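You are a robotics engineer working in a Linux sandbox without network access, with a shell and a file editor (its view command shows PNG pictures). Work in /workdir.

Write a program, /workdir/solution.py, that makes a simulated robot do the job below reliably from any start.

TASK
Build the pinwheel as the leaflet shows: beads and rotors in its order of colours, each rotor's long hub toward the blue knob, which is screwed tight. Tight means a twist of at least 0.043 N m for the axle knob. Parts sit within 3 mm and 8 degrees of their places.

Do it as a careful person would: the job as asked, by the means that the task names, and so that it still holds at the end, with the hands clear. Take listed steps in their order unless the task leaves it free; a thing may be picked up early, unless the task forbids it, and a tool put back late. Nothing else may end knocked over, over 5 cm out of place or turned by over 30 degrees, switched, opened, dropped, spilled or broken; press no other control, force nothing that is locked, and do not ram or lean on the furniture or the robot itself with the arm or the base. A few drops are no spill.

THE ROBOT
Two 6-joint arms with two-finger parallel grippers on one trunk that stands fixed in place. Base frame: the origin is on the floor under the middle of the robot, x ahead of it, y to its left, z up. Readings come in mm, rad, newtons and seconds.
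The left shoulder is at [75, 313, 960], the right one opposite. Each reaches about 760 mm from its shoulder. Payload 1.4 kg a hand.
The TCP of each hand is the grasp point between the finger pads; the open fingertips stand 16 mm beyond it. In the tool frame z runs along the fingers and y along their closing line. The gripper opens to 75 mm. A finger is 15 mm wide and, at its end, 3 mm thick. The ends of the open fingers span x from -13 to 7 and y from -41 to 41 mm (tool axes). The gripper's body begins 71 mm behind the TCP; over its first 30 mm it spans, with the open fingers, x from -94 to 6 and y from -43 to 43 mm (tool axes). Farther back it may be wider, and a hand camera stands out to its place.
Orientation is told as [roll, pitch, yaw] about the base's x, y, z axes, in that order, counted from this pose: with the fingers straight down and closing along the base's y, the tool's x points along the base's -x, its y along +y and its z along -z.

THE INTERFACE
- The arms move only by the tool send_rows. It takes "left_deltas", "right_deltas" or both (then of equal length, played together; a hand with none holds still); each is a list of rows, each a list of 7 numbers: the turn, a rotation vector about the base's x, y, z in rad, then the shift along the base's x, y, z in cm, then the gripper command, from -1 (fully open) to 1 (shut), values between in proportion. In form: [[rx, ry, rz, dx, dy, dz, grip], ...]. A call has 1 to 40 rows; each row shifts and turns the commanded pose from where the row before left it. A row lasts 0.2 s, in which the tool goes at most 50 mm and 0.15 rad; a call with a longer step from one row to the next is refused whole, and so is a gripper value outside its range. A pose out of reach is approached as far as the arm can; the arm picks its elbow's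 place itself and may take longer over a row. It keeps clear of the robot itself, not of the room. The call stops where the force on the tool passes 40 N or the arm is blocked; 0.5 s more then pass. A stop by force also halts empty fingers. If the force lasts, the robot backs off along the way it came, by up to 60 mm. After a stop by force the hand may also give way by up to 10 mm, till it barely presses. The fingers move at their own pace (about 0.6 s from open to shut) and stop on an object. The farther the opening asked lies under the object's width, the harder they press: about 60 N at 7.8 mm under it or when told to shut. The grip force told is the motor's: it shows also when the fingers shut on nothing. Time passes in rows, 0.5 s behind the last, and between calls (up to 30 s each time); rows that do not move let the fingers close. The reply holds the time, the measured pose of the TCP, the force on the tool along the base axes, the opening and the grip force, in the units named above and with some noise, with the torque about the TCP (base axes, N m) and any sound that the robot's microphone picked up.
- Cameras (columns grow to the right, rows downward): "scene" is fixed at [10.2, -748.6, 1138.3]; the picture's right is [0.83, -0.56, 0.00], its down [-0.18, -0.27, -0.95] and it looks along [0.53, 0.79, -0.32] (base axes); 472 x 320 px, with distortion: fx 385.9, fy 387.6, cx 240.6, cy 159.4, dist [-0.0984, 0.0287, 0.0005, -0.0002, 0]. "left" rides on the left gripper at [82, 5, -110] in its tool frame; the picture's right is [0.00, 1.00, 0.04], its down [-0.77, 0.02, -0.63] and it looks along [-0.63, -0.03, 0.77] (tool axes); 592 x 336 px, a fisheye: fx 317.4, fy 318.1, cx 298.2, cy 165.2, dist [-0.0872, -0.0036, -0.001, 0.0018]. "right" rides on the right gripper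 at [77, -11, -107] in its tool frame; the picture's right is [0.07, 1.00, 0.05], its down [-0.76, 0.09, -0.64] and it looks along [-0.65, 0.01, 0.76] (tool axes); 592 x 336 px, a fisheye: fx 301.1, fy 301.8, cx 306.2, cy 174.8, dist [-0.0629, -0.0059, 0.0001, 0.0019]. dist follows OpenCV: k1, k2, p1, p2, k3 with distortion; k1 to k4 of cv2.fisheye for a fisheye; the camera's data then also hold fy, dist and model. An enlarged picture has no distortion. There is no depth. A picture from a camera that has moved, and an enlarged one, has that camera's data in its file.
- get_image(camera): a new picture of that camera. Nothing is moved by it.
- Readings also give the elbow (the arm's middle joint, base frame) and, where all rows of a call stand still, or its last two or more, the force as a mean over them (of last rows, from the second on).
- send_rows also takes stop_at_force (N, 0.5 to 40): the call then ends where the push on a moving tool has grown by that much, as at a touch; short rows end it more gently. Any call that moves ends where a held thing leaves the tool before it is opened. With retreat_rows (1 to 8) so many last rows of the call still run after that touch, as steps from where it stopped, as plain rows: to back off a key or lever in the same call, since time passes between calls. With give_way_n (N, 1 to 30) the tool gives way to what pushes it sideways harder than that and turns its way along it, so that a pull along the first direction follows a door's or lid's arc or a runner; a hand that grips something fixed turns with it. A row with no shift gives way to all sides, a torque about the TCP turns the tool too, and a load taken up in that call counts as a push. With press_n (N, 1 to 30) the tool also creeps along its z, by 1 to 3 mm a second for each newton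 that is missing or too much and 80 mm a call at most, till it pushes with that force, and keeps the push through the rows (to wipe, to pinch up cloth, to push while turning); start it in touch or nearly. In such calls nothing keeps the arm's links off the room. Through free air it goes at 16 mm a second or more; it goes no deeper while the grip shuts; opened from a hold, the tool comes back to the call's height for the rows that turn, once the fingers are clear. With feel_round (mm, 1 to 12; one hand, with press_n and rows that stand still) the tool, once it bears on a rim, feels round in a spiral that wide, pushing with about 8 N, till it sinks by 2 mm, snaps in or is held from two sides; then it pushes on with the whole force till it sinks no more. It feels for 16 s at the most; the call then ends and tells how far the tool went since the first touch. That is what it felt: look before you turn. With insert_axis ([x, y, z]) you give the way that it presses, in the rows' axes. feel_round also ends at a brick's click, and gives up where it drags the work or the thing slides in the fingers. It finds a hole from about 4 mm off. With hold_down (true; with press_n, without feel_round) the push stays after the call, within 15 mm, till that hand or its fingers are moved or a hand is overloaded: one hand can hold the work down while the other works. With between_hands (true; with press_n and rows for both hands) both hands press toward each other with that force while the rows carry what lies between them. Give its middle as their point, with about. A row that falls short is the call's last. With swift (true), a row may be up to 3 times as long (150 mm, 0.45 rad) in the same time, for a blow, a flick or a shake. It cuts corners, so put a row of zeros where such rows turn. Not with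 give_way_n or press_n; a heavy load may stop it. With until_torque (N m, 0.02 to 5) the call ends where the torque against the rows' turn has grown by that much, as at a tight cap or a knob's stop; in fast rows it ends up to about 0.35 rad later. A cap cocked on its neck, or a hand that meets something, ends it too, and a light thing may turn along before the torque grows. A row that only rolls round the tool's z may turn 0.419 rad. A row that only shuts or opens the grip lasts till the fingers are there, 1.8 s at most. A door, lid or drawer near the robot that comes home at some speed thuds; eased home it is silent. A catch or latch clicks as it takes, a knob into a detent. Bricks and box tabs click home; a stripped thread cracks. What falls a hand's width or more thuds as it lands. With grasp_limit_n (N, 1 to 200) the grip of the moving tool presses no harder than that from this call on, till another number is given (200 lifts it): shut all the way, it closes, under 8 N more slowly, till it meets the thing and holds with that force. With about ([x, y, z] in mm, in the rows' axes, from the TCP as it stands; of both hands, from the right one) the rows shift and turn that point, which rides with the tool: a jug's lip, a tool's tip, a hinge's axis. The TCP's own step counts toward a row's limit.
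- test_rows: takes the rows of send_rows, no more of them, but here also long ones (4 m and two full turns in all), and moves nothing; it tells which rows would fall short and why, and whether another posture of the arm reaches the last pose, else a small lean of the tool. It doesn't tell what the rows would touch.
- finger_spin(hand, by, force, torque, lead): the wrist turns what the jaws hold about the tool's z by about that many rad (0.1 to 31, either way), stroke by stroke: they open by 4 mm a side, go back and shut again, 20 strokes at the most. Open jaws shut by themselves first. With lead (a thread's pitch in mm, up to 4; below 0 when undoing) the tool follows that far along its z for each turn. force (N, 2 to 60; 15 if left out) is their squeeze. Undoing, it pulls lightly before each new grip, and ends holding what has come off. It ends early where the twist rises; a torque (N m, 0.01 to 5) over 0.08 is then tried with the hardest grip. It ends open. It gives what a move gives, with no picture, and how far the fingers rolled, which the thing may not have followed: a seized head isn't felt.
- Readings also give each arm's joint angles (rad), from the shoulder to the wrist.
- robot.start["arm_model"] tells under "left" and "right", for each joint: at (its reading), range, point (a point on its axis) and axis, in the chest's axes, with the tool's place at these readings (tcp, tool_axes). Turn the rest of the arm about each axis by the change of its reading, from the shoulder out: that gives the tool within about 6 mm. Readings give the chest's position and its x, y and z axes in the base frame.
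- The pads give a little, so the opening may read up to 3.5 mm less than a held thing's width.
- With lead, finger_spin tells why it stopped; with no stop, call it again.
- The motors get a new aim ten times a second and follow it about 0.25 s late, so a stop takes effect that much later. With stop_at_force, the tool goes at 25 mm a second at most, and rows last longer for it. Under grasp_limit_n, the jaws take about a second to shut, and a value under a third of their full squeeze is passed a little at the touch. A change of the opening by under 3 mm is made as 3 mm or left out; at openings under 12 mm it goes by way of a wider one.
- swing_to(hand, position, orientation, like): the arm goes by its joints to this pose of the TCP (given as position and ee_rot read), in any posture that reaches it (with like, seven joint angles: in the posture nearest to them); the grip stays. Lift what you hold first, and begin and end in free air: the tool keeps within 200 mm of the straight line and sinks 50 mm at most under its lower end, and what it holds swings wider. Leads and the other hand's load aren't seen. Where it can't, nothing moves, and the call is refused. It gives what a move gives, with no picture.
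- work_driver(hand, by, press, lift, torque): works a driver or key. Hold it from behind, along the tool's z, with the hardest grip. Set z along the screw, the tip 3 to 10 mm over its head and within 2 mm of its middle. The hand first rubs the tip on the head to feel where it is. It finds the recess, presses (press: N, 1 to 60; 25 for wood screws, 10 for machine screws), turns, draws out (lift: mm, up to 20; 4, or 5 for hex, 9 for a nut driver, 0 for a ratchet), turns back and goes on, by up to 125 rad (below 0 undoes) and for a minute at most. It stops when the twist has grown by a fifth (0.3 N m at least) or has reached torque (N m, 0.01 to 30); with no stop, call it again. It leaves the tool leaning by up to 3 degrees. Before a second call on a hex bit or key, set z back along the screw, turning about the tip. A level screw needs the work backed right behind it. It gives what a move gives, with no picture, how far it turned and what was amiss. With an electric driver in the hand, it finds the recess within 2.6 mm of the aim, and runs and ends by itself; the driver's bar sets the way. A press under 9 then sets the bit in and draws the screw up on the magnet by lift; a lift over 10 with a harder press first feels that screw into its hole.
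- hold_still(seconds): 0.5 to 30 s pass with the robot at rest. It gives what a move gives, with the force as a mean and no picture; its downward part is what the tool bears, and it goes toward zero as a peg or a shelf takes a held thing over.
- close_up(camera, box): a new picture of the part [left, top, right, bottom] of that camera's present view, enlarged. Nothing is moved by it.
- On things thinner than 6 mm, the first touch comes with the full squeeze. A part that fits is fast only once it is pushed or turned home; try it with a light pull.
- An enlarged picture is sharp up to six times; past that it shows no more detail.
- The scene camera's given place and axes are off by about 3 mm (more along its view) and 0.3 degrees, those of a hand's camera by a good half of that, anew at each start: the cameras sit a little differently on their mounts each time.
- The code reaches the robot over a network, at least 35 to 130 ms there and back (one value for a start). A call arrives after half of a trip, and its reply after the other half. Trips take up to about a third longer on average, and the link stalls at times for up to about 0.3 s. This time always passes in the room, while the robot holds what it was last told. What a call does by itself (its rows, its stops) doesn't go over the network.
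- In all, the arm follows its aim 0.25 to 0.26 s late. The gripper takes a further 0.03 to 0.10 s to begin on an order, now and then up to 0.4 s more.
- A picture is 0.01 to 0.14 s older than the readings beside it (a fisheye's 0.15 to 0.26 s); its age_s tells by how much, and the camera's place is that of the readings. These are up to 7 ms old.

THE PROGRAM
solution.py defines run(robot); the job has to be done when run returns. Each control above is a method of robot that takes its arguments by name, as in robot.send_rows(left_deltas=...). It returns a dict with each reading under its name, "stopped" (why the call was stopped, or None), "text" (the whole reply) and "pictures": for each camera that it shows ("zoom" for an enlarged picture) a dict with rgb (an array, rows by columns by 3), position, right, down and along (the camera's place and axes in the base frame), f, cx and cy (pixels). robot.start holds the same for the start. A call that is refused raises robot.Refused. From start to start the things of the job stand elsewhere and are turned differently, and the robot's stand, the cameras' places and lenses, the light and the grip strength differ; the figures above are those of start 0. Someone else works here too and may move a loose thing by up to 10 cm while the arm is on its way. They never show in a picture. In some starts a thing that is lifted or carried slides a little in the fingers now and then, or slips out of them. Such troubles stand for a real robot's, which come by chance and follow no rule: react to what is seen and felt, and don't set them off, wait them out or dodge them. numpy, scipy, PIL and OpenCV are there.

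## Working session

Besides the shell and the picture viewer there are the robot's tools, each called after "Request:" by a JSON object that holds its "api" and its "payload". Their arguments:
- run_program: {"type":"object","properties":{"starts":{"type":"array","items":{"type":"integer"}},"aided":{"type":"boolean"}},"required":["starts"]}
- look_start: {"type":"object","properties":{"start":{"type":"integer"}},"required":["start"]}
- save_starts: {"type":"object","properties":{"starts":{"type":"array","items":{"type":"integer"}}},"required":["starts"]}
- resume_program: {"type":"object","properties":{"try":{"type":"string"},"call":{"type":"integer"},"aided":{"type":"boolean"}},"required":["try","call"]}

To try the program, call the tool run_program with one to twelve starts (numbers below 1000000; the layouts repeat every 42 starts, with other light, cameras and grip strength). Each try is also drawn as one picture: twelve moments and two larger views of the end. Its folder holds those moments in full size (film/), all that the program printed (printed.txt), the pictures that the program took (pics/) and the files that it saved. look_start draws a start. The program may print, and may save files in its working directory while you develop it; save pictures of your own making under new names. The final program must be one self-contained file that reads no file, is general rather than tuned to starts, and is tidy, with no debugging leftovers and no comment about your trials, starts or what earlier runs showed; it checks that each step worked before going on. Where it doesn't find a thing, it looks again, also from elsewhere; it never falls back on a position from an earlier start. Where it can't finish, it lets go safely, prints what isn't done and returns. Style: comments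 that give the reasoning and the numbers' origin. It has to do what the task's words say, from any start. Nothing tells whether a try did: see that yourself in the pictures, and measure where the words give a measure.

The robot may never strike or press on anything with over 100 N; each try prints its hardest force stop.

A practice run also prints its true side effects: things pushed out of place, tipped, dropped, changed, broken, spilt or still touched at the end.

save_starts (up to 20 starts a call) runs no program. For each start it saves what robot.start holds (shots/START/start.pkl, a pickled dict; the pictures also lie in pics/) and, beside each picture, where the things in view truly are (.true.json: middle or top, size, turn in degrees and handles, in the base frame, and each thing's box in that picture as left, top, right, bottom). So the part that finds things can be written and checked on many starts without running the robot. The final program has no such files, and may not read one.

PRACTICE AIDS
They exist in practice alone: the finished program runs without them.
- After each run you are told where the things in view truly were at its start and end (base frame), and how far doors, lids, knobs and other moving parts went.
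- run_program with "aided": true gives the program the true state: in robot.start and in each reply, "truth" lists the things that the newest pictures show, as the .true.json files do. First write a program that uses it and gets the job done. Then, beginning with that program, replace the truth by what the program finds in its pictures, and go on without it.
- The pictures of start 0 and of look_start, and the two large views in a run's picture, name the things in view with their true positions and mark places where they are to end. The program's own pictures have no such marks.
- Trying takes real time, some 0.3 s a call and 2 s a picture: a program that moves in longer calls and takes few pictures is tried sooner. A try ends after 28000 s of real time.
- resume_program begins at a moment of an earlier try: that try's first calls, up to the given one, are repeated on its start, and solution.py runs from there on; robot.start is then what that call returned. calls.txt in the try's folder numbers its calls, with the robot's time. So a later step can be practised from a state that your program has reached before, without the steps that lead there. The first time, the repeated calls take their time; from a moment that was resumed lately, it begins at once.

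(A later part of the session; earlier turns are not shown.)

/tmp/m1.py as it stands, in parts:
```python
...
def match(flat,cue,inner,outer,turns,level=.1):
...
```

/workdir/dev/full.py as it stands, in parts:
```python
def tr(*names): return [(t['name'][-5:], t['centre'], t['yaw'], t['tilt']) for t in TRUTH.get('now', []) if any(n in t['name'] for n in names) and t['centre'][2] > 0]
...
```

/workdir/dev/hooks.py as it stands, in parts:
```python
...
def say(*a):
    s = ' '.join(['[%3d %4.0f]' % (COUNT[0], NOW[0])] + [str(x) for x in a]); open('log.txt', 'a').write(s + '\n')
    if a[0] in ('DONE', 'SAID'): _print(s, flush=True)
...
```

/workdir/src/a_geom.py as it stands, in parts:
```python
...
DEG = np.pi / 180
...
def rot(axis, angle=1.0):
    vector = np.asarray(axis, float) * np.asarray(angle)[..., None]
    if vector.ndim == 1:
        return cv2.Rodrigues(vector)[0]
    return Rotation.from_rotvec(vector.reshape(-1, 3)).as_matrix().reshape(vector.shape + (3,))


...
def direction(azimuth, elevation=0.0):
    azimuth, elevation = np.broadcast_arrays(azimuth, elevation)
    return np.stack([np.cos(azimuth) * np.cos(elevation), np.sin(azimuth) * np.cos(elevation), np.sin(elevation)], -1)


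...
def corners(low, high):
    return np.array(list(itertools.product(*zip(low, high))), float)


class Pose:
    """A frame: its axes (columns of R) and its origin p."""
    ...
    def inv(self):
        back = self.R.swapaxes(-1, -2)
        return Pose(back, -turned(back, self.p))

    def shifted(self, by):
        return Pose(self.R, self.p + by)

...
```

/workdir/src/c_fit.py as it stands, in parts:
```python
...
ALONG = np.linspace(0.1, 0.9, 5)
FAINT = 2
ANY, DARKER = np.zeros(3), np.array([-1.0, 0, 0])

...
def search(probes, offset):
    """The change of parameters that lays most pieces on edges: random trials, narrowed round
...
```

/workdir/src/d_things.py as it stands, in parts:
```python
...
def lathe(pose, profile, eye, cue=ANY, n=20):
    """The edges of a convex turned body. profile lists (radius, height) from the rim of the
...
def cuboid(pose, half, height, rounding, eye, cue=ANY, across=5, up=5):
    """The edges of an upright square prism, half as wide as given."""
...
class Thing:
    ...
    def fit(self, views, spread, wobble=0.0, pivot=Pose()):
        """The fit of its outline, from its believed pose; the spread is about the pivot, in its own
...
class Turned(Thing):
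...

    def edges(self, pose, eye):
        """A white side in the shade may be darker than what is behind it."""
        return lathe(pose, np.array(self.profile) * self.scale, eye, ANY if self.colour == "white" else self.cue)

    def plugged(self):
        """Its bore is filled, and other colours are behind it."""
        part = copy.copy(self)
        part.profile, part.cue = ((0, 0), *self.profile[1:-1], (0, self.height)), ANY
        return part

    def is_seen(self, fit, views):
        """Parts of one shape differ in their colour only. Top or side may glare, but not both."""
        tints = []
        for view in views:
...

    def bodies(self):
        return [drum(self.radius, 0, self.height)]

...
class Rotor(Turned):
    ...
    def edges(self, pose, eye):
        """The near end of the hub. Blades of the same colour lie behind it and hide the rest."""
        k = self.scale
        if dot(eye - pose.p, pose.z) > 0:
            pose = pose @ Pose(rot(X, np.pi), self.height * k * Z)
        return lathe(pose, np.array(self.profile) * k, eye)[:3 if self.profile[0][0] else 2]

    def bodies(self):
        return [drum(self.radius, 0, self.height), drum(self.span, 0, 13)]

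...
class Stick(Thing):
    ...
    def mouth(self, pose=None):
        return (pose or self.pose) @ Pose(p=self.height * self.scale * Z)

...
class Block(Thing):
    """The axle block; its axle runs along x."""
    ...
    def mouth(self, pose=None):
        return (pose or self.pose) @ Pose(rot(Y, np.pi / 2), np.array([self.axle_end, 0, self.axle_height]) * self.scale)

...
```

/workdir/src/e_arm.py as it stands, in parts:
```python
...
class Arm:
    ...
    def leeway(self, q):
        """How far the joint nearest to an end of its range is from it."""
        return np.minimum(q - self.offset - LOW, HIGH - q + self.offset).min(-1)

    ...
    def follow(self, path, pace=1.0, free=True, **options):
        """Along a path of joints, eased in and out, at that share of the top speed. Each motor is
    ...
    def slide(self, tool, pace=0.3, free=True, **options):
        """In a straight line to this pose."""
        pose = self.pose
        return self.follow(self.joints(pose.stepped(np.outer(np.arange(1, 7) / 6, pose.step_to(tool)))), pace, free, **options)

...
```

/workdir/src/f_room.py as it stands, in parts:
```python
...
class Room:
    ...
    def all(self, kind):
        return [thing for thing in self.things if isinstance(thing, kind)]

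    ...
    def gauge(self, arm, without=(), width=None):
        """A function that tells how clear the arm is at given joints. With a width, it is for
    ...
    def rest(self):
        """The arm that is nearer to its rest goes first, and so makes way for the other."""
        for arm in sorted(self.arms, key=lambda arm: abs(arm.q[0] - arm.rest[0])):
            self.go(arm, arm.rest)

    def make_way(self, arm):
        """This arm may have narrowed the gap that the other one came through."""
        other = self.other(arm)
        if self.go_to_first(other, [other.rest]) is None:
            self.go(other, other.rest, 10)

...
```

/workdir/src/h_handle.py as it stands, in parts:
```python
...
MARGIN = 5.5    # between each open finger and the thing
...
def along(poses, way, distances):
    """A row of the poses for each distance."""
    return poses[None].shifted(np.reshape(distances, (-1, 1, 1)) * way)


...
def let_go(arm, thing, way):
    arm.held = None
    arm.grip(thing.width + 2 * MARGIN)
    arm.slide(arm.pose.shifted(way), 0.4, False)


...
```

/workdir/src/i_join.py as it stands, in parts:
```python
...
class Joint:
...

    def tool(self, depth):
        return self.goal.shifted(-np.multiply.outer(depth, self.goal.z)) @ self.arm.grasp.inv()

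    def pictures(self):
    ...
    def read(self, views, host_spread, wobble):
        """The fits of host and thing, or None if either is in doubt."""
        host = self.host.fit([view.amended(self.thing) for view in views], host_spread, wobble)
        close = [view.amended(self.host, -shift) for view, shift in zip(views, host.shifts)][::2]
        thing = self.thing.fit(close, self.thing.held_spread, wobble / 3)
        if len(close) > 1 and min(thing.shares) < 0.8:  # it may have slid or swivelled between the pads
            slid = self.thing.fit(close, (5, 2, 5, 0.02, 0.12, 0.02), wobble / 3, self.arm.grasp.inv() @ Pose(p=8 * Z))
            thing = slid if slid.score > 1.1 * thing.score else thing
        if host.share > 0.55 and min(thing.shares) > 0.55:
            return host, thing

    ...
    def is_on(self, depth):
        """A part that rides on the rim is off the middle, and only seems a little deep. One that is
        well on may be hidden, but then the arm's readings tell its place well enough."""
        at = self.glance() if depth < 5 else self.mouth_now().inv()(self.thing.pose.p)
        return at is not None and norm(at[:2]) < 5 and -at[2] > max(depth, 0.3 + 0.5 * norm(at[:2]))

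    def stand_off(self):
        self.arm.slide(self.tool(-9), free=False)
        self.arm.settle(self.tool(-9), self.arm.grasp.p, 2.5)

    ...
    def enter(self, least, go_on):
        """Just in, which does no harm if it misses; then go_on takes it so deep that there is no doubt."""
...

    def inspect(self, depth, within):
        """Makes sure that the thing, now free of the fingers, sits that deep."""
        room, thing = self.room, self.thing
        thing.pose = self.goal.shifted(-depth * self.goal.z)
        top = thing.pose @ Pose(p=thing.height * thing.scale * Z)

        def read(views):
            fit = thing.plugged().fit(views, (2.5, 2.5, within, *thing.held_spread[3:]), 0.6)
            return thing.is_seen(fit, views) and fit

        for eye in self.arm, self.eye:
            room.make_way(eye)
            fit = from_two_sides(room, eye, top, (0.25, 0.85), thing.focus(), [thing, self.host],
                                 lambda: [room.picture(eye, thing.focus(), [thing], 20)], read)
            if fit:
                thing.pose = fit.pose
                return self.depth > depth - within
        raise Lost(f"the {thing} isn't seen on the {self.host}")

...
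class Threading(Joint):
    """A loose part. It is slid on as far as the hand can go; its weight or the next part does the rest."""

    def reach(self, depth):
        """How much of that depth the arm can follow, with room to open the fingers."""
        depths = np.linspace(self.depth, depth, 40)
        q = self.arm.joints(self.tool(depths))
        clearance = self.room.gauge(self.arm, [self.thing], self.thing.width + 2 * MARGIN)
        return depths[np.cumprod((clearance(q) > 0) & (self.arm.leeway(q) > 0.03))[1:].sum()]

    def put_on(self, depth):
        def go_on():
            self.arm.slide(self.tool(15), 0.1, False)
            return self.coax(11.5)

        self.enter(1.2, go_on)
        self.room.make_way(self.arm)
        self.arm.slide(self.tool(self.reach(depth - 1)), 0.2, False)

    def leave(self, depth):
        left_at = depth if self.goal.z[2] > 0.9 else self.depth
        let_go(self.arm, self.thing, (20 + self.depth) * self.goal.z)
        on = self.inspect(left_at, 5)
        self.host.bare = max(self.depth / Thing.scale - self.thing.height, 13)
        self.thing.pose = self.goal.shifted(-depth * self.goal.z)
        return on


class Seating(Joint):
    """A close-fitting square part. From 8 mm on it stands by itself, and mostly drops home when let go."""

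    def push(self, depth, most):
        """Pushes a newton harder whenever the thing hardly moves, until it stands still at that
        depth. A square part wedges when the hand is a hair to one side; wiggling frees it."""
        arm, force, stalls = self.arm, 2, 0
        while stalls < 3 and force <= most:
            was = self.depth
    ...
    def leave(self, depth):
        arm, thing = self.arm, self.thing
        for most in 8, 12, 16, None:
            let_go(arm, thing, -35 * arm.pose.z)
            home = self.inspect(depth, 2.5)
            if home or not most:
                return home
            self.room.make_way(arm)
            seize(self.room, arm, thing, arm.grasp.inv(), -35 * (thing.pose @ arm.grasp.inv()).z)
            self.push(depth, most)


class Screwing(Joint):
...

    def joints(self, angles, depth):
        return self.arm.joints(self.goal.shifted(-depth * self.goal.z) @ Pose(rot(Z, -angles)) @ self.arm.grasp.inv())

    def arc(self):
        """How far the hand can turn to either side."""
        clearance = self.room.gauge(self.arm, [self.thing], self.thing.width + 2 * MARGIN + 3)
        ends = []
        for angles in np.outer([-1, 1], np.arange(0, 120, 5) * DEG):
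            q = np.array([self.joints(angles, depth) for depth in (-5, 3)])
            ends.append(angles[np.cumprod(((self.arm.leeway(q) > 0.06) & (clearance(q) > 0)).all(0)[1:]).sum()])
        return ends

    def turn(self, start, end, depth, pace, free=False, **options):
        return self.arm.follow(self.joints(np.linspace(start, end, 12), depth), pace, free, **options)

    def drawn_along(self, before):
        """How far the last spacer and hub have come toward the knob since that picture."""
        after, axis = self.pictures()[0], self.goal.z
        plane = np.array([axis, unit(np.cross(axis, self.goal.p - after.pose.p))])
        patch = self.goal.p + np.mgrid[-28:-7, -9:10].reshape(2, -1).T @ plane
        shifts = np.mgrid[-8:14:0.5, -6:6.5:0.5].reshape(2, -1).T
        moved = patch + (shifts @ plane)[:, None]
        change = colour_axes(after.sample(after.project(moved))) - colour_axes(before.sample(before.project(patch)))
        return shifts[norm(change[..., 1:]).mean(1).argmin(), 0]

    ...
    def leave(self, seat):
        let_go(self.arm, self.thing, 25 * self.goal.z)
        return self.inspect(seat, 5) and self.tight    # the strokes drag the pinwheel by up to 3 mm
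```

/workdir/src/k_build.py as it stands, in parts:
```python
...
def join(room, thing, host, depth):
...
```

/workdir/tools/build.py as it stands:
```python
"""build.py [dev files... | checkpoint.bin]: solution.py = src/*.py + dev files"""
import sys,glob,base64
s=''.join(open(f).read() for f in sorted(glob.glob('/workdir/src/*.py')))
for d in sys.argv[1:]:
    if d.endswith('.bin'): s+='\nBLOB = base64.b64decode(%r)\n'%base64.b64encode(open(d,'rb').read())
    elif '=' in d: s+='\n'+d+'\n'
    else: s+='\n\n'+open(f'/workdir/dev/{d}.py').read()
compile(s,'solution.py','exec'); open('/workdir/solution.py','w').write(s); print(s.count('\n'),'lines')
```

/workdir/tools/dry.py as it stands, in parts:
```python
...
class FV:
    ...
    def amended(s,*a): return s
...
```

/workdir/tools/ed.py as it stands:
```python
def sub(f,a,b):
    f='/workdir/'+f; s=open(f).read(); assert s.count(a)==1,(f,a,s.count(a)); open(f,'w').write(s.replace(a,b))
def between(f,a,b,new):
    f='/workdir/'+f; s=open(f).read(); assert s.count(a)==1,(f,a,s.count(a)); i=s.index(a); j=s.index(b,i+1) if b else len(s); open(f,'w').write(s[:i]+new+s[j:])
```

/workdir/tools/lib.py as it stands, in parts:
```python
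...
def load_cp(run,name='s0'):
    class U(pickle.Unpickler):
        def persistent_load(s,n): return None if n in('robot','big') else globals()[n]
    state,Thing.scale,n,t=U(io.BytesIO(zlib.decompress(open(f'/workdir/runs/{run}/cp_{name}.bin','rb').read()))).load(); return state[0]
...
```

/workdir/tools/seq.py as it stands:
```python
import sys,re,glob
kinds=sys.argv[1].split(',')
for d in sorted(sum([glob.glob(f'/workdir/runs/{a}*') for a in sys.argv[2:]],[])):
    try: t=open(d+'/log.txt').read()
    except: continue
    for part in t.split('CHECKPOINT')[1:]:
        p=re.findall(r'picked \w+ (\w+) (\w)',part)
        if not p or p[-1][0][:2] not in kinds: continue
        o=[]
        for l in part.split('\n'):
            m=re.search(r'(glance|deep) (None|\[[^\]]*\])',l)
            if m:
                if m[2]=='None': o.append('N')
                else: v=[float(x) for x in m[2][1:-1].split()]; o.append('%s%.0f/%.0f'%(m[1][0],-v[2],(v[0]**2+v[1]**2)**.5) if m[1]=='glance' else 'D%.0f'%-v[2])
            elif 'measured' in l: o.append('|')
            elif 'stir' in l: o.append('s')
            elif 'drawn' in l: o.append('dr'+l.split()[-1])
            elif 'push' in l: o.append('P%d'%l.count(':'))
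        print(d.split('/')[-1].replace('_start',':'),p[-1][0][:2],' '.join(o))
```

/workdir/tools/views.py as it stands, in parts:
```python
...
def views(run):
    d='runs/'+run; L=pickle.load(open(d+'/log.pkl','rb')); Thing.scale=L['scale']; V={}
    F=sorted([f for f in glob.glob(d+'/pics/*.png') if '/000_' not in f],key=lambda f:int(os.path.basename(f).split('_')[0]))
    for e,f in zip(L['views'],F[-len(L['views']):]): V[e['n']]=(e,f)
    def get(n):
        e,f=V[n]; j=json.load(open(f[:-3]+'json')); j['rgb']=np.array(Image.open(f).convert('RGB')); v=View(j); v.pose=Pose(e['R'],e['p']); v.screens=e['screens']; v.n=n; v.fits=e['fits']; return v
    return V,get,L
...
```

```bash
cd /workdir && cat src/a_geom.py; cat tools/views.py; cat tools/ed.py
```

```text
import copy
import itertools
import time

import cv2
import numpy as np
from scipy import ndimage
from scipy.optimize import least_squares
from scipy.spatial import ConvexHull
from scipy.spatial.distance import cdist
from scipy.spatial.transform import Rotation

X, Y, Z = np.eye(3)
DEG = np.pi / 180
RANDOM = np.random.default_rng(0)


class Trouble(Exception):
    """A step didn't work; the message says which."""


class NoWay(Trouble):
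    """The planners found nothing."""


class Lost(Trouble):
    """The part isn't where it was believed to be."""


# ---------------------------------------------------------------- geometry
# Lengths are in mm and angles in rad. Most functions also take stacks of their arguments,
# so that the planners can weigh thousands of poses at once.

def norm(v):
    return np.linalg.norm(v, axis=-1)


def unit(v):
    return v / (norm(v)[..., None] + 1e-12)


def dot(a, b):
    return (a * b).sum(-1)


def rot(axis, angle=1.0):
    vector = np.asarray(axis, float) * np.asarray(angle)[..., None]
    if vector.ndim == 1:
        return cv2.Rodrigues(vector)[0]
    return Rotation.from_rotvec(vector.reshape(-1, 3)).as_matrix().reshape(vector.shape + (3,))


def rotvec(matrix):
    return Rotation.from_matrix(matrix.reshape(-1, 3, 3)).as_rotvec().reshape(matrix.shape[:-1])


def turned(matrix, v):
    return (matrix @ np.asarray(v, float)[..., None])[..., 0]


def angle_between(a, b):
    return np.arctan2(norm(np.cross(a, b)), dot(a, b))


def turn_onto(a, b):
    """The smallest turn that takes direction a into direction b."""
    return rot(unit(np.cross(a, b)), angle_between(a, b))


def heading(v):
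    return np.arctan2(v[..., 1], v[..., 0])


def direction(azimuth, elevation=0.0):
    azimuth, elevation = np.broadcast_arrays(azimuth, elevation)
    return np.stack([np.cos(azimuth) * np.cos(elevation), np.sin(azimuth) * np.cos(elevation), np.sin(elevation)], -1)


def wrap(angle, period=2 * np.pi):
    return (angle + period / 2) % period - period / 2


def corners(low, high):
    return np.array(list(itertools.product(*zip(low, high))), float)


class Pose:
    """A frame: its axes (columns of R) and its origin p."""

    def __init__(self, R=np.eye(3), p=(0, 0, 0)):
        stack = np.broadcast_shapes(np.shape(R)[:-2], np.shape(p)[:-1])
        self.R = np.array(np.broadcast_to(R, stack + (3, 3)), float)
        self.p = np.array(np.broadcast_to(p, stack + (3,)), float)

    def __matmul__(self, other):
        return Pose(self.R @ other.R, turned(self.R, other.p) + self.p)

    def __call__(self, points):
        if np.ndim(points) == 1:
            return turned(self.R, points) + self.p
        return np.asarray(points, float) @ self.R.swapaxes(-1, -2) + self.p[..., None, :]

    def __getitem__(self, i):
        return Pose(self.R[i], self.p[i])

    x = property(lambda self: self.R[..., 0])
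    y = property(lambda self: self.R[..., 1])
    z = property(lambda self: self.R[..., 2])

    def inv(self):
        back = self.R.swapaxes(-1, -2)
        return Pose(back, -turned(back, self.p))

    def shifted(self, by):
        return Pose(self.R, self.p + by)

    def nudged(self, d):
        """Shifted by d[:3] and turned by d[3:6], both in its own axes."""
        d = np.asarray(d, float)
        return self @ Pose(rot(d[..., 3:6]), d[..., :3])

    def step_to(self, other):
        """Shift and turn that lead to the other frame, in the outer axes."""
        return np.concatenate([other.p - self.p, rotvec(other.R @ self.R.swapaxes(-1, -2))], -1)

    def stepped(self, d):
        return Pose(rot(d[..., 3:6]) @ self.R, self.p + d[..., :3])


# A solid is a convex body, kept as the planes that bound it.

def hull(points):
    return np.unique(ConvexHull(points).equations.round(4), axis=0)


def drum(radius, low, high):
    """The corners of an eight-sided prism round an upright cylinder."""
    rim = direction(np.arange(8) * 45 * DEG) * radius / np.cos(22.5 * DEG)
    return np.vstack([rim + low * Z, rim + high * Z])


def in_chunks(function, size, *stacks):
    """Keeps the function's intermediate arrays small."""
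    return np.concatenate([function(*(s[i:i + size] for s in stacks)) for i in range(0, max(len(stacks[0]), 1), size)])


class Solids:
    def __init__(self, solids):
        self.planes = np.concatenate(solids).astype(np.float32)
        ends = np.cumsum([len(s) for s in solids])
        self.parts = [slice(end - len(s), end) for end, s in zip(ends, solids)]

    def heights(self, points):
        return self.planes[:, :3] @ points.T.astype(np.float32) + self.planes[:, 3:]

    def tops(self, values):
        """Of a value per plane, the largest per solid."""
        return np.array([values[part].max(0) for part in self.parts])

    def distance(self, points):
        """From the nearest solid; off a solid's corners it comes out a little short."""
        return in_chunks(lambda some: self.tops(self.heights(some)).min(0), 3000, points.reshape(-1, 3)).reshape(points.shape[:-1])

    def hide(self, eye, points):
        """Whether the line of sight passes right through a solid before it gets to the point, or
        ends deep in one: solids are drawn generously, and may take in a neighbour's edge."""
        def hidden(starts, ends):
            a, b = self.heights(starts), self.heights(ends)
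            t = a / np.where(a == b, -1e-6, a - b)
            enters, leaves = self.tops(np.where(a > b, t, 0)), -self.tops(np.where(a > b, -1, -t))
            return ((enters < leaves) & (leaves > 0) & (leaves < 1) | (self.tops(b) < -3)).any(0)

        eye, points = np.broadcast_arrays(eye, points)
        return in_chunks(hidden, 2000, eye.reshape(-1, 3), points.reshape(-1, 3)).reshape(points.shape[:-1])
exec(open('/workdir/tools/lib.py').read())
import re
def views(run):
    d='runs/'+run; L=pickle.load(open(d+'/log.pkl','rb')); Thing.scale=L['scale']; V={}
    F=sorted([f for f in glob.glob(d+'/pics/*.png') if '/000_' not in f],key=lambda f:int(os.path.basename(f).split('_')[0]))
    for e,f in zip(L['views'],F[-len(L['views']):]): V[e['n']]=(e,f)
    def get(n):
        e,f=V[n]; j=json.load(open(f[:-3]+'json')); j['rgb']=np.array(Image.open(f).convert('RGB')); v=View(j); v.pose=Pose(e['R'],e['p']); v.screens=e['screens']; v.n=n; v.fits=e['fits']; return v
    return V,get,L
if __name__=='__main__':
  ims=[]
  for run in ['042_start8','043_start10','044_start10','045_start10','046_start10','047_start10','048_start45','048_start53']:
    if not os.path.exists(f'runs/{run}/log.pkl') or not os.path.exists(f'runs/{run}/log.txt'): continue
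    txt=open(f'runs/{run}/log.txt').read()
    if 'picked blue knob' not in txt: continue
    V,get,L=views(run)
    for m in re.finditer(r'\[ *(\d+) +\d+\]   deep (.*)',txt[txt.index('picked blue knob'):]):
        n=int(m[1])-1; b=max(k for k in V if k<n)-1
        blk=Block(Pose(*V[b][0]['fits']['brown block'][:2])); sp=Spacer(blk.mouth()@Pose(p=-18*Z*Thing.scale)); sp.profile=[(0,0),*sp.profile[1:-1],(0,sp.height)]
        r=[]
        for k in b,n:
            v=get(k); v.screens=v.screens[:8]; f=sp.fit([v],(2,2,5,.03,.03,0)); r.append((blk.mouth().inv()(f.pose.p),f.share)); ims.append(overlay(v,f,0,str(k)))
        print(run,n,m[2],r,r[1][0][2]-r[0][0][2])
  cv2.imwrite('/tmp/m.jpg',np.vstack([np.hstack([cv2.resize(i,(300,300)) for i in (ims+[ims[0]*0]*5)[k:k+6]]) for k in range(0,len(ims),6)])[...,::-1])
def sub(f,a,b):
    f='/workdir/'+f; s=open(f).read(); assert s.count(a)==1,(f,a,s.count(a)); open(f,'w').write(s.replace(a,b))
def between(f,a,b,new):
    f='/workdir/'+f; s=open(f).read(); assert s.count(a)==1,(f,a,s.count(a)); i=s.index(a); j=s.index(b,i+1) if b else len(s); open(f,'w').write(s[:i]+new+s[j:])
```

```bash
cd /workdir && cat src/f_room.py
```

```text
# ---------------------------------------------------------------- keeping clear

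class Room:
    """The two arms and all that is known to stand round them."""

    def __init__(self, robot):
        self.left, self.right = self.arms = Arm(robot, "left"), Arm(robot, "right")
        self.unknown = []   # space in which things may be that we don't know of
        self.table = 0.0    # its height
        self.things = []
        self.built = []     # those of the things that make up the pinwheel so far

    def other(self, arm):
        return self.left if arm is self.right else self.right

    def holder(self):
        return next((arm for arm in self.arms if arm.held), None)

    def move_built(self, part, pose):
        """Gives a part of the pinwheel its new pose; the parts that came after it go along."""
        move = pose @ part.pose.inv()
        for thing in self.built[self.built.index(part):]:
            thing.pose = move @ thing.pose

    def frame(self):
        """The robot's own beam, mast and shoulders, as the cameras show them."""
        middle = (self.left.stand.p + self.right.stand.p) / 2
        return ([hull(middle + corners((-160, -450, -900), (102, 450, -62))), hull(middle + corners((-190, -60, -70), (-72, 60, 800)))]
                + [hull(arm.base(drum(55, -65, 80))) for arm in self.arms])

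    def all(self, kind):
        return [thing for thing in self.things if isinstance(thing, kind)]

    def floor(self, points):
        """The height of the table or tray under the points."""
        return self.table + Tray.floor * np.any([tray.holds(points) for tray in self.all(Tray)], 0)

    def layer(self, height):
        """The table and all that is up to so high over it, as a solid."""
        return hull(corners((150, -2000, -50), (2000, 2000, self.table + height)))

    def elbow_room(self, arm):
        """How far from the robot's middle its side is surely free of walls. The table reaches at
        least 580 mm to either side of the foot, and a little beyond whatever lies on it."""
        return max((arm.outward * t.pose.p[1] + (580 if isinstance(t, Foot) else 90) for t in self.things), default=600)

    def solids(self, without=()):
        walls = [hull(corners((-900, self.elbow_room(arm), 0), (2000, 2000, 2000)) * [1, arm.outward, 1]) for arm in self.arms]
        # The table is put a little low, so that fingertips right over it still count as clear.
        return self.frame() + walls + [self.layer(-7)] + [s for t in self.things if t not in without for s in t.solids()]

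    def gauge(self, arm, without=(), width=None):
        """A function that tells how clear the arm is at given joints. With a width, it is for
        close work with the fingers that far apart; without, it is for travel as things are now,
        and also minds the load, the other arm and the space kept free for the unknown."""
        travel, other = width is None, self.other(arm)
        solids = Solids(self.solids((arm.held, *without)) + (self.unknown if travel else []))
        theirs, their_radii = other.balls(other.q, other.width)
        load = outline_points(arm.held, arm.grasp) if travel and arm.held else None

        def clearance(q):
            balls, radii = arm.balls(q, arm.width if travel else width, load)
            gap = solids.distance(balls)
            if travel:
                apart = in_chunks(lambda some: (cdist(some, theirs) - their_radii).min(1), 2000, balls.reshape(-1, 3))
                gap = np.minimum(gap, apart.reshape(gap.shape))
            return (gap - radii).min(-1)
        return clearance

    def route(self, arm, goal, margin):
        """Joints to pass on the way to the goal: straight, or by postures drawn at random. Near
        ends that lie in tight places the margin is let down to what those have."""
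        clearance, start = self.gauge(arm), arm.q
        ends = np.array([start, goal])
        at_ends, end_places = clearance(ends), arm.tool(ends).p
        if arm.leeway(goal) < 0 or at_ends[1] < -8:
            raise NoWay(f"the {arm.side} arm can't take that pose")

        def clear(a, b):
            a, b = np.broadcast_arrays(a, b)
            left = np.arange(len(a))
            for shares in ([0.5], [0.1, 0.25, 0.75, 0.9], np.linspace(0.01, 0.99, int(norm(b - a).max() / 0.04) + 2)):
                if len(left):
                    q = (a[left, None] + np.reshape(shares, (-1, 1)) * (b - a)[left, None]).reshape(-1, 6)
                    need = (np.minimum(0.7 * at_ends, at_ends - 2) + 0.1 * norm(arm.tool(q).p[:, None] - end_places)).min(1)
                    left = left[(clearance(q) > np.minimum(need, 0.8 * margin)).reshape(len(left), -1).all(1)]
                    left = left if len(shares) == 1 else left[:30]
            return left

        def length(path):
            return norm(np.diff(path, axis=0)).sum()

        if len(clear([start], [goal])):
            return [goal]
        out, back = trees = [[start]], [[goal]]     # clear paths from either end
        for wide in (0.25, 0.4, 0.7, 0.3, 0.7, 0.5, 0.7):
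            vias = start + np.clip(RANDOM.uniform(-0.3, 1.3, (400, 1)), 0, 1) * (goal - start)
            vias += wide * RANDOM.normal([0, -0.6, -0.4, 0, 0, 0], [0.6, 0.7, 0.7, 1, 0.7, 0.7], vias.shape)
            vias = vias[(clearance(vias) > margin) & (arm.leeway(vias) > 0.05)]
            vias = vias[np.argsort(norm(vias - start) + norm(vias - goal))]
            for tree in trees if len(vias) else ():
                tips = np.array([path[-1] for path in tree])
                nearest = (cdist(vias, tips) + [length(path) / 2 for path in tree]).argmin(1)
                tree += [tree[nearest[i]] + [vias[i]] for i in clear(tips[nearest], vias)]
            pairs = sorted(itertools.product(out, back), key=lambda two: norm(two[0][-1] - two[1][-1]))[:900]
            pairs.sort(key=lambda two: length(two[0] + two[1][::-1]))
            for i in clear([a[-1] for a, _ in pairs], [b[-1] for _, b in pairs]):
                return pairs[i][0][1:] + pairs[i][1][::-1]
        raise NoWay(f"no clear way for the {arm.side} arm")

    def go(self, arm, goal, margin=20):
        """A joint that has been pushed to the end of its range makes the first rows fall short."""
        for _ in range(3):
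            stopped = np.abs(goal - arm.q).max() > 0.03 and arm.follow(self.route(arm, goal, margin), 0.8 if arm.held else 1.0)
            if stopped != FELL_SHORT:
                break
        if stopped:
            raise Trouble(f"the {arm.side} arm was stopped: {stopped}")

    def rest(self):
        """The arm that is nearer to its rest goes first, and so makes way for the other."""
        for arm in sorted(self.arms, key=lambda arm: abs(arm.q[0] - arm.rest[0])):
            self.go(arm, arm.rest)

    def make_way(self, arm):
        """This arm may have narrowed the gap that the other one came through."""
        other = self.other(arm)
        if self.go_to_first(other, [other.rest]) is None:
            self.go(other, other.rest, 10)

    def go_to_first(self, arm, goals, margin=20):
        """To the first of a few goals that there is a way to; tells which, or None."""
        for i, goal in enumerate(goals[:4]):
            try:
                self.go(arm, goal, margin)
                return i
            except NoWay:
                continue

    def viewpoints(self, arm, points, ways, distances, without=()):
        """Joints at which the arm's camera sees all the points from those ways and distances,
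        with the indices of the ways that they belong to."""
        n, middle = len(ways), (points.min(0) + points.max(0)) / 2
        # The fingers fill the lower half of the picture, so the points go into the upper one.
        spot = unit(np.c_[RANDOM.uniform(-0.45, 0.45, n), RANDOM.uniform(-0.4, 0.05, n), np.ones(n)])
        camera = Pose(rot(ways, RANDOM.uniform(-np.pi, np.pi, n)) @ turn_onto(spot, -ways), middle + ways * distances[:, None])
        q = arm.joints(camera @ arm.mount.inv())
        i = np.flatnonzero((arm.leeway(q) > 0.06) & (q[:, 2] > 55 * DEG))
        seen = camera[i].inv()(points)
        good = arm.lens.inside(arm.lens.project(seen, Pose()), 12).all(1)
        good &= ~Solids(arm.screens(arm.mount.inv())).hide(np.zeros(3), seen).any(1)
        i = i[good]
        other = self.other(arm)
        i = i[~Solids(self.solids(without) + other.screens(other.pose)).hide(camera.p[i, None], points).any(1)]
        return q[i], i

    def look_from(self, arm, points, way, cone, distance, without=(), margin=20):
        """Takes the camera to where it sees the points from about this way and distance, if it can.
        It strays by up to three times the cone's angle, and goes farther off, where it has to."""
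        n = 8000
        stray, farther = 3 * RANDOM.uniform(size=n) ** 1.5, RANDOM.uniform(size=n) ** 2
        ways = turned(rot(unit(np.cross(way, RANDOM.normal(size=(n, 3)))), cone * stray), unit(way))
        q, i = self.viewpoints(arm, points, ways, distance * (1 + 1.5 * farther), without)
        q = q[np.argsort(0.6 * norm(q - arm.q) + stray[i] ** 2 + 3 * farther[i])[:600]]
        return len(q) > 0 and self.go_to_first(arm, q[self.gauge(arm)(q) > margin], margin) is not None

    def picture(self, arm, around=None, without=(), margin=6):
        view, other = arm.picture(around, margin), self.other(arm)
        view.screens += other.screens(other.pose) + [s for t in self.things if t not in without for s in t.solids()]
        return view


def outline_points(thing, pose):
    """A thing's corners, and points between them on its long sides."""
    points = thing.points(Pose())
    middle = points.mean(0)
    shares = np.linspace(1, 0, int(norm(points - middle).max() / 15) + 1, endpoint=False)
    return pose(np.vstack([middle + share * (points - middle) for share in shares]))
```

```bash
cd /workdir && cat > /tmp/e1.py <<'EOF'
exec(open('/workdir/tools/ed.py').read())
between('src/d_things.py','''    def edges(self, pose, eye):
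        """The polished shaft mirrors what is behind it."""''','''    def bodies(self):
        return [corners((-self.radius, -self.radius, 0), (self.radius, self.radius, self.height)),''','''    def edges(self, pose, eye):
        k, tip = self.scale, self.mouth(pose)
        shaft = np.array([(0, -self.bare), (2.85, -self.bare), (2.85, -10.5), (0, -10.5)])
        return (cuboid(pose, self.radius * k, self.height * k, 0.3, eye, self.cue)
                + lathe(tip, np.array(self.thread) * k, eye, n=10)[2:] + lathe(tip, shaft * k, eye)[2:])

    def is_seen(self, fit, views):
        """By cube and thread alone: the polished shaft mirrors the tray, and may not show against it."""
        ends = Block(fit.pose)
        ends.bare = 13
        return super().is_seen(ends.fit(views, np.zeros(6), 0.7), views)

''')
sub('src/c_fit.py','FAINT = 2\n','')
EOF
python /tmp/e1.py; grep -n "FAINT\|is_seen\|\.bare" src/*.py; cat tools/lib.py; python tools/build.py hooks full
```

```text
src/d_things.py:143:    def is_seen(self, fit, views):
src/d_things.py:172:    def is_seen(self, fit, views):
src/d_things.py:180:        return super().is_seen(fit, views) and min(TINTS.values(), key=lambda t: norm(t - tint)) == TINTS[self.colour]
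src/d_things.py:302:        shaft = np.array([(0, -self.bare), (2.85, -self.bare), (2.85, -10.5), (0, -10.5)])
src/d_things.py:306:    def is_seen(self, fit, views):
src/d_things.py:309:        ends.bare = 13
src/d_things.py:310:        return super().is_seen(ends.fit(views, np.zeros(6), 0.7), views)
src/h_handle.py:75:    if thing.is_seen(fit, views):
src/i_join.py:163:            return thing.is_seen(fit, views) and fit
src/i_join.py:210:        self.host.bare = max(self.depth / Thing.scale - self.thing.height, 13)
src/j_survey.py:80:            if not thing.is_seen(fit, views):
import sys,glob,pickle,time,os,json
sys.path.insert(0,'/workdir/tools')
for _f in sorted(glob.glob('/workdir/src/*.py')): exec(compile(open(_f).read(),_f,'exec'))
from mont import mont
from dbg import draw
np.set_printoptions(precision=2,suppress=True,linewidth=200)
class Fake:
    def __init__(s,n): s.start=pickle.load(open(f'/workdir/shots/{n}/start.pkl','rb'))
from PIL import Image
def load(run,start=None):
    d=f'/workdir/runs/{run}'; L=pickle.load(open(d+'/log.pkl','rb')); V=[]
    R=Fake(0); R.start=L['start'] if 'start' in L else Fake(int(run.split('start')[1])).start
    room=Room(R); Thing.scale=L['scale']; room.table=L['table']
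    for a in room.arms:
        x=L['arms'][a.side]; a.base=Pose(*x[:2]); a.mount=Pose(*x[2:4]); a.offset=x[4]
    F=sorted([f for f in glob.glob(d+'/pics/*.png') if '/000_' not in f],key=lambda f:int(os.path.basename(f).split('_')[0]))
    if len(F)!=len(L['views']): print('pictures',len(F),'views',len(L['views']))
    for e,f in zip(L['views'],F[-len(L['views']):]):
        f=[f]
        j=json.load(open(f[0][:-3]+'json')); j['rgb']=np.array(Image.open(f[0]).convert('RGB')); v=View(j)
        v.__dict__.update(e); v.pose=Pose(e['R'],e['p']); v.arm=getattr(room,e['side']); V.append(v)
    return room,V,L
TRUTH={}
exec(open('/workdir/dev/aid.py').read().split('def gather')[0])
def scene(run):
    """room (foot only), views, true things"""
    room,V,L=load(run); foot=Foot(Pose(*L['things'][0][1:])); room.things=[foot]
    seen={}
    for v in V:
        for t in v.truth or []: seen[(t['name'],tuple(np.round(np.array(t['centre'])/10)))]=t
    T=[]
    for t in seen.values():
        if not any(t['name']==o['name'] and norm(np.subtract(t['centre'],o['centre']))<8 for o in T): T.append(t)
    return room,V,truth_things(room,foot,T)
RUNS=['039_start0', '039_start2', '039_start7', '040_start3', '040_start6', '040_start9', '040_start10', '040_start16', '040_start17', '040_start19']
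def rgb_of(c):
    g=c[...,0]-(c[...,1]-c[...,2])/3; im=np.exp(np.stack([g+c[...,1],g,g-c[...,2]],-1))-12
    return np.ascontiguousarray(np.clip(im,0,255).astype(np.uint8)[::-1,::-1])
import io,zlib
def load_cp(run,name='s0'):
    class U(pickle.Unpickler):
        def persistent_load(s,n): return None if n in('robot','big') else globals()[n]
    state,Thing.scale,n,t=U(io.BytesIO(zlib.decompress(open(f'/workdir/runs/{run}/cp_{name}.bin','rb').read()))).load(); return state[0]
def view_of(run,room,call,side):
    """the picture taken by that call (play unknown)"""
    d=f'/workdir/runs/{run}'; calls=[l for l in open(d+'/calls.txt') if l.split()[0].rstrip(':').isdigit()]
    pics=[int(l.split()[0].rstrip(':')) for l in calls if 'close_up' in l or 'get_image' in l]
    F=sorted([f for f in glob.glob(d+'/pics/*.png') if '/000_' not in f],key=lambda f:int(os.path.basename(f).split('_')[0]))
    f=F[pics.index(call)]; j=json.load(open(f[:-3]+'json')); j['rgb']=np.array(Image.open(f).convert('RGB')); v=View(j)
    a=getattr(room,side)
    v.arm,v.slack,v.n=a,np.zeros(6),call; v.read=joints_for(a.stand.inv()@v.told@a.told_mount.inv()); a.place(v); return v
exec('def overlay'+open('/workdir/dev/hooks.py').read().split('def overlay')[1].split('def show')[0])
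2322 lines
```

```bash
cd /workdir && cat > tools/glance.py <<'EOF'
__name__='x'; exec(open('/workdir/tools/views.py').read())
from multiprocessing import Pool
def one(run):
    V,get,L=views(run); txt=open(f'runs/{run}/log.txt').read(); out=[]
    for ci,part in enumerate(txt.split('CHECKPOINT')[1:]):
        if ci<5 or ci>9: continue
        room=load_cp(run,'s%d'%ci); blk=room.all(Block)[0]; Thing.scale=L['scale']
        col,kind=re.findall(r'picked (\w+) (\w+)',part)[-1]
        for l in part.split('\n'):
            m=re.match(r'\[ *(\d+) +\d+\] +(measured|glance|deep)(.*)',l)
            if not m: continue
            n=int(m[1])
            if m[2]=='measured':
                k=max(k for k in V if k<=n and 'brown block' in V[k][0]['fits']); blk.pose=Pose(*V[k][0]['fits']['brown block'][:2]); continue
            if n not in V or n-1 not in V: continue
            bel=float(re.search(r'believed \[(.*)\]',l)[1].split()[-1])
            th=dict(spacer=Spacer,rotor=Rotor)[kind](blk.mouth()@Pose(p=bel*Z),col)
            if kind=='rotor': th.span=[r for r in room.all(Rotor) if r.colour==col][0].span
            vs=[get(n-1).amended(th),get(n).amended(th)]
            f=blk.fit(vs,np.multiply(blk.standing_spread,[2,1,.3,1,1,1]),0)
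            out.append('%s %d %s %s share %.2f %s x %s  | %s'%(run[-2:],n,kind[:2],m[2],f.share,np.round(f.shares,2),blk.mouth().inv()(blk.mouth(f.pose).p).round(1),m[3].split('bel')[0]))
    return out
import os
for run in sys.argv[1:]:
    if os.fork()==0:
        open('/tmp/gl_%s.txt'%run,'w').write('\n'.join(one(run))+'\n'); os._exit(0)
for run in sys.argv[1:]: os.wait()
EOF
nproc; export OMP_NUM_THREADS=1 OPENBLAS_NUM_THREADS=1; time python tools/glance.py $(ls runs | grep ^049); cat /tmp/gl_049_start42.txt | head -50; cat /tmp/gl_049*.txt | awk '{print $6}' | sort -n | head -20 | tr '\n' ' '
```

```text
2
42 476 sp glance share 0.78 [0.81 0.76] x [-0.5 -2.2  0.6]  |  [ 0.9 -0.7 -4.3] 
42 479 sp deep share 0.79 [0.95 0.74] x [-1.6 -4.2 -4.8]  |  [-2.  -0.4 -9.8] 
42 482 sp deep share 0.80 [0.94 0.76] x [ 0.2 -4.7 -5.1]  |  [ -1.8   0.  -10. ] 
42 498 sp glance share 0.71 [0.81 0.67] x [ 1.7 -5.9  1.3]  |  None 
42 501 sp glance share 0.57 [0.54 0.58] x [-0.  -2.2  0.9]  |  None 
42 517 sp glance share 0.80 [0.77 0.81] x [-0.3 -1.7  0.2]  |  [-1.6 -0.7 -3.3] 
42 520 sp deep share 0.73 [0.55 0.78] x [-1.6 -2.6 -5.5]  |  [-1.5  0.1 -9.6] 
42 523 sp deep share 0.72 [0.58 0.76] x [ 0.1 -3.7 -5.7]  |  [-1.1  0.3 -9.6] 
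42 539 sp glance share 0.87 [0.83 0.88] x [-2.2 -1.1  0.4]  |  [-0.6 -1.5 -3.1] 
42 542 sp deep share 0.72 [0.57 0.77] x [-0.8 -0.8 -4.4]  |  [  0.3  -0.3 -11.1] 
42 545 sp deep share 0.78 [0.62 0.82] x [-1.1 -1.6 -5.5]  |  [ -1.   -0.1 -10.7] 
42 561 sp glance share 0.71 [0.68 0.72] x [-0.7  0.7 -2. ]  |  [-1.4 -6.7 -4.5] 
42 564 sp glance share 0.80 [0.73 0.84] x [ 0.9  1.6 -0.8]  |  [-4.  -7.4 -5.8] 
42 584 sp glance share 0.74 [0.78 0.72] x [0.4 1.4 0. ]  |  None 
42 587 sp glance share 0.71 [0.83 0.66] x [2.3 2.  0.7]  |  None 
42 602 sp glance share 0.77 [0.71 0.8 ] x [-0.6 -0.7 -0.1]  |  None 
42 605 sp glance share 0.81 [0.77 0.83] x [ 0.5 -0.7  0.1]  |  None 
42 621 sp glance share 0.95 [0.97 0.94] x [-0.7  0.2 -3.1]  |  [-3.2 -0.5 -0.2] 
42 624 sp glance share 0.88 [0.91 0.87] x [-1.1  2.  -4.3]  |  [-5.6  1.8  1.1] 
42 640 sp glance share 0.73 [0.71 0.75] x [ 1.6  0.8 -3.2]  |  None 
42 643 sp glance share 0.82 [0.9  0.79] x [ 3.5 -4.7  6.9]  |  None 
42 659 sp glance share 0.78 [0.85 0.76] x [-1.5 -2.8 -1.3]  |  [ 0.9 -6.8 -3. ] 
42 662 sp glance share 0.81 [0.88 0.8 ] x [ 0.4 -2.9  0.8]  |  [-1.4 -8.8 -4.8] 
42 705 sp glance share 0.74 [0.61 0.78] x [-0.5  1.9  1. ]  |  [-1.4  0.6 -2.9] 
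42 708 sp deep share 0.77 [0.85 0.75] x [-2.4  0.  -5.4]  |  [ -2.2   2.1 -10.1] 
42 711 sp deep share 0.68 [0.64 0.69] x [-1.5  0.2 -5.6]  |  [ -1.7   2.8 -10.7] 
42 734 sp glance share 0.67 [0.63 0.68] x [-1.7 -1.4 -2.9]  |  [-7.1 -7.5  0.1] 
42 737 sp glance share 0.67 [0.57 0.7 ] x [-3.1 -1.8 -4.1]  |  [-7.7 -7.  -0.2] 
42 754 sp glance share 0.70 [0.81 0.66] x [-1.7  5.5 -1.1]  |  None 
42 757 sp glance share 0.70 [0.79 0.67] x [-0.5  4.  -0.4]  |  None 
42 773 sp glance share 0.78 [0.69 0.82] x [-2.3 -1.9 -3.3]  |  [-3.4 -1.4 -0.5] 
42 776 sp glance share 0.79 [0.68 0.83] x [-1.4 -1.5  0.2]  |  [-2.5 -1.7 -4.3] 
42 779 sp deep share 0.81 [0.76 0.82] x [-2.6 -2.9 -5.4]  |  [ -1.   -0.8 -11.2] 
42 782 sp deep share 0.78 [0.73 0.8 ] x [ 0.2 -3.6 -5.2]  |  [ -0.9  -0.4 -10.6] 
42 798 sp glance share 0.77 [0.78 0.76] x [-1.3 -1.2  0.3]  |  [-2.2 -2.7 -3.7] 
42 801 sp deep share 0.74 [0.8  0.72] x [-1.  -1.8  0.3]  |  [ -1.4  -0.3 -14.7] 
42 836 ro glance share 0.76 [0.75 0.76] x [-2.   0.8 -3.4]  |  [-0.3  2.5  0.1] 
42 839 ro glance share 0.69 [0.79 0.65] x [-0.1  0.3 -0.4]  |  [-0.9 -0.4 -3.4] 
42 842 ro deep share 0.73 [0.72 0.73] x [-0.4 -0.8 -0.8]  |  [  0.4   1.7 -13.6] 
42 874 ro glance share 0.87 [0.96 0.82] x [ 0.7  0.7 -0.5]  |  [-0.1 -0.4 -3.2] 
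42 877 ro deep share 0.87 [0.83 0.89] x [-0.5 -2.1 -0.6]  |  [ -0.1  -0.4 -15.2] 
42 911 ro glance share 0.93 [0.93 0.94] x [-0.7  2.8 -0.6]  |  [-0.6  2.  -3.9] 
42 914 ro deep share 1.00 [1. 1.] x [-0.5  1.6 -0.5]  |  [  0.    2.2 -15.8] 
42 980 sp glance share 0.76 [0.81 0.72] x [-1.9  7.  -1.4]  |  [ 0.7  4.3 -3.5] 
42 983 sp deep share 0.70 [0.67 0.71] x [3.5 0.  0.1]  |  [ -0.2  -1.2 -14.8] 
0.54 0.56 0.57 0.60 0.60 0.61 0.62 0.62 0.63 0.65 0.65 0.67 0.67 0.67 0.67 0.68 0.68 0.68 0.68 0.69 
real	0m18.497s
user	0m29.936s
sys	0m0.661s
```

```bash
cd /workdir && cat > /tmp/e2.py <<'EOF'
exec(open('/workdir/tools/ed.py').read())
f='src/i_join.py'
sub(f,'''    def tool(self, depth):
        return self.goal.shifted(-np.multiply.outer(depth, self.goal.z)) @ self.arm.grasp.inv()
''','''    def tool(self, depth, turn=0 * Z):
        return self.goal @ Pose(rot(turn), -np.multiply.outer(depth, Z)) @ self.arm.grasp.inv()

    def last_free(self, tools, width, leeway=0.03):
        """Up to which of these poses the arm can follow, with the fingers that far apart."""
        q, clearance = self.arm.joints(tools[1:]), self.room.gauge(self.arm, [self.thing], width)
        return np.cumprod((clearance(q) > 0) & (self.arm.leeway(q) > leeway), 0).sum(0)
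''')
sub(f,'if host.share > 0.55 and','if host.share > 0.5 and')
between(f,'    def inspect(self, depth, within):','        room, thing = self.room, self.thing','''    def inspect(self, depth, spread):
        """How deep the thing really sits, now that it is free of the fingers."""
''')
sub(f,'(2.5, 2.5, within, *thing','(2.5, 2.5, spread, *thing')
sub(f,'                return self.depth > depth - within\n','                return self.depth\n')
between(f,'    def reach(self, depth):','class Seating(Joint):','''    WELL_ON, PAST_STEP = 18, 13.5   # the axle's thread ends 10.5 mm deep, in a step of 0.5 mm

    def rock(self):
        """Tilts the thing to every side in turn: 3 degrees lift its bore's edge over the step, and
        8 would jam it. Stirring would only take the loosely standing pinwheel along."""
        sides = direction(np.arange(9) * 45 * DEG)
        tools = self.tool(self.WELL_ON, np.multiply.outer(np.linspace(0, 6 * DEG, 5), sides))
        q = self.arm.joints(tools)
        self.arm.follow([*q[self.last_free(tools, self.thing.width), range(len(sides))], q[0, 0]], 0.3, False)

    def go_on(self):
        self.arm.slide(self.tool(self.WELL_ON), 0.1, False)
        if self.is_on(self.PAST_STEP):
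            return True
        self.rock()
        return self.is_on(self.PAST_STEP)

    def put_on(self, depth):
        self.enter(1.2, self.go_on)
        self.room.make_way(self.arm)
        tools = self.tool(np.linspace(self.depth, depth, 40))
        self.arm.slide(tools[self.last_free(tools, self.thing.width + 2 * MARGIN)], 0.2, False)

    def leave(self, depth):
        """A bead has to drop home. A part on the axle only has to leave room for the next to get on."""
        drops, left_at = self.goal.z[2] > 0.9, self.depth
        let_go(self.arm, self.thing, (20 + left_at) * self.goal.z)
        seen = self.inspect(depth if drops else left_at, 5)
        self.host.bare = max(seen / Thing.scale - self.thing.height, 13)
        self.thing.pose = self.goal.shifted(-depth * self.goal.z)
        return seen > (depth - 5 if drops else self.thing.height + 4)


''')
sub(f,'''its weight or the next part does the rest."""

''','''its weight or the next part does the rest."""
''')
sub(f,'home = self.inspect(depth, 2.5)','home = self.inspect(depth, 2.5) > depth - 2.5')
sub(f,'return self.inspect(seat, 5) and self.tight ','return self.inspect(seat, 5) > seat - 5 and self.tight ')
between(f,'    def joints(self, angles, depth):','    def drawn_along','''    def arc(self):
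        """How far the hand can turn to either side."""
        angles = np.outer(np.arange(0, 120, 5) * DEG, [-1, 1])
        tools = self.tool(np.array([[-5], [3]]), -np.multiply.outer(angles[:, None], Z))
        return angles[self.last_free(tools, self.thing.width + 2 * MARGIN + 3, 0.06).min(0), [0, 1]]

    def turn(self, start, end, depth, pace, free=False, **options):
        tools = self.tool(depth, -np.outer(np.linspace(start, end, 12), Z))
        return self.arm.follow(self.arm.joints(tools), pace, free, **options)

''')
EOF
python /tmp/e2.py
cat > dev/rep.py <<'EOF'
REPS = 8
_rock = Threading.rock
def rock(s): say('     rock'); _rock(s)
Threading.rock = rock
_po = Threading.put_on
def po(s, depth):
    for _ in range(REPS):
        s.enter(1.2, s.go_on); say('  ok', tr('foot')); s.stand_off()
    _po(s, depth)
Threading.put_on = po
EOF
sed -i "s/elif 'stir' in l: o.append('s')/elif 'stir' in l: o.append('s')\n            elif 'rock' in l: o.append('R')/" tools/seq.py
grep CHECKPOINT runs/049_start42/log.txt runs/049_start43/log.txt | grep s5; python tools/build.py hooks full rep runs/049_start42/cp_s5.bin LAST=7
```

```text
runs/049_start42/log.txt:[434  899] CHECKPOINT s5
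runs/049_start43/log.txt:[393  818] CHECKPOINT s5
2345 lines
```

Request:
{"api": "resume_program", "payload": {"try": "049_start42", "call": 434, "aided": true}}

```text
start 42: the program ran to its end; ended at 2113 s after 668 calls; force stops 1, the hardest at 55 N; side effects: pinwheel spacer0 was dropped, not set down; picture: runs/050_start42/film.png
truly, at the start (base frame, mm): pinwheel foot middle [577.0, -6.0, 760.0], turned -73.0 degrees; square stick middle [519.0, 155.0, 761.0], turned 106.0 degrees; axle block middle [531.0, 223.0, 763.0], turned -85.0 degrees; pinwheel rotor middle [563.0, -191.0, 763.0], turned 127.0 degrees; large bead middle [682.0, 378.0, 759.0], turned 26.0 degrees; pinwheel rotor middle [450.0, -318.0, 763.0], turned 27.0 degrees; large bead middle [543.0, 331.0, 764.0], turned 100.0 degrees; pinwheel rotor middle [414.0, -187.0, 763.0], turned 144.0 degrees; large bead middle [535.0, 425.0, 759.0], turned -146.0 degrees; axle spacer middle [489.0, 265.0, 754.0], turned 93.0 degrees; axle spacer middle [415.0, 263.0, 754.0], turned 145.0 degrees; axle knob middle [570.0, -360.0, 757.0], turned -179.0 degrees; stick parts tray middle [523.0, 246.0, 754.0], turned -85.0 degrees; rotor tray middle [518.0, -262.0, 752.0], turned -84.0 degrees
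truly, at the end (base frame, mm): pinwheel foot middle [497.0, 70.0, 807.0], turned -158.0 degrees; square stick middle [416.0, 77.0, 785.0], turned -93.0 degrees; axle block middle [327.0, 33.0, 755.0], turned -160.0 degrees; pinwheel rotor middle [563.0, -191.0, 763.0], turned 127.0 degrees; large bead middle [359.0, 82.0, 767.0], turned 108.0 degrees; pinwheel rotor middle [450.0, -318.0, 763.0], turned 27.0 degrees; large bead middle [394.0, 79.0, 777.0], turned 108.0 degrees; pinwheel rotor middle [414.0, -187.0, 763.0], turned 144.0 degrees; large bead middle [445.0, 74.0, 791.0], turned -92.0 degrees; axle spacer middle [322.0, 11.0, 751.0], turned -2.0 degrees; axle knob middle [570.0, -360.0, 757.0], turned -179.0 degrees; stick parts tray middle [523.0, 247.0, 754.0], turned -85.0 degrees; rotor tray middle [518.0, -262.0, 752.0], turned -84.0 degrees; pinwheel leaflet middle [844.0, 119.0, 877.0], turned -92.0 degrees
[562 1142] SAID the yellow spacer isn't seen at the brown block; starting that step afresh
[658 1320] SAID the yellow spacer isn't seen at the brown block; starting that step afresh
[789 1562] SAID the yellow spacer isn't seen at the brown block; starting that step afresh
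[986 1888] SAID the yellow spacer isn't seen at the brown block; starting that step afresh
[1100 2100] SAID the yellow spacer isn't seen at the brown block; starting that step afresh
[1101 2109] SAID The pinwheel isn't finished: the right arm was stopped: stopped in row 25 (right hand): the force on the tool passed its limit at 55 N (the readings are from after the stop) (hand on the other arm); the commanded pose is now the measured one. Fitted so far: wooden stick, green bead, white bead, orange bead, brown block; all other parts are still to be fitted.
[1102 2113] SAID The hands couldn't be taken clear: the yellow spacer slipped out of the fingers.
```

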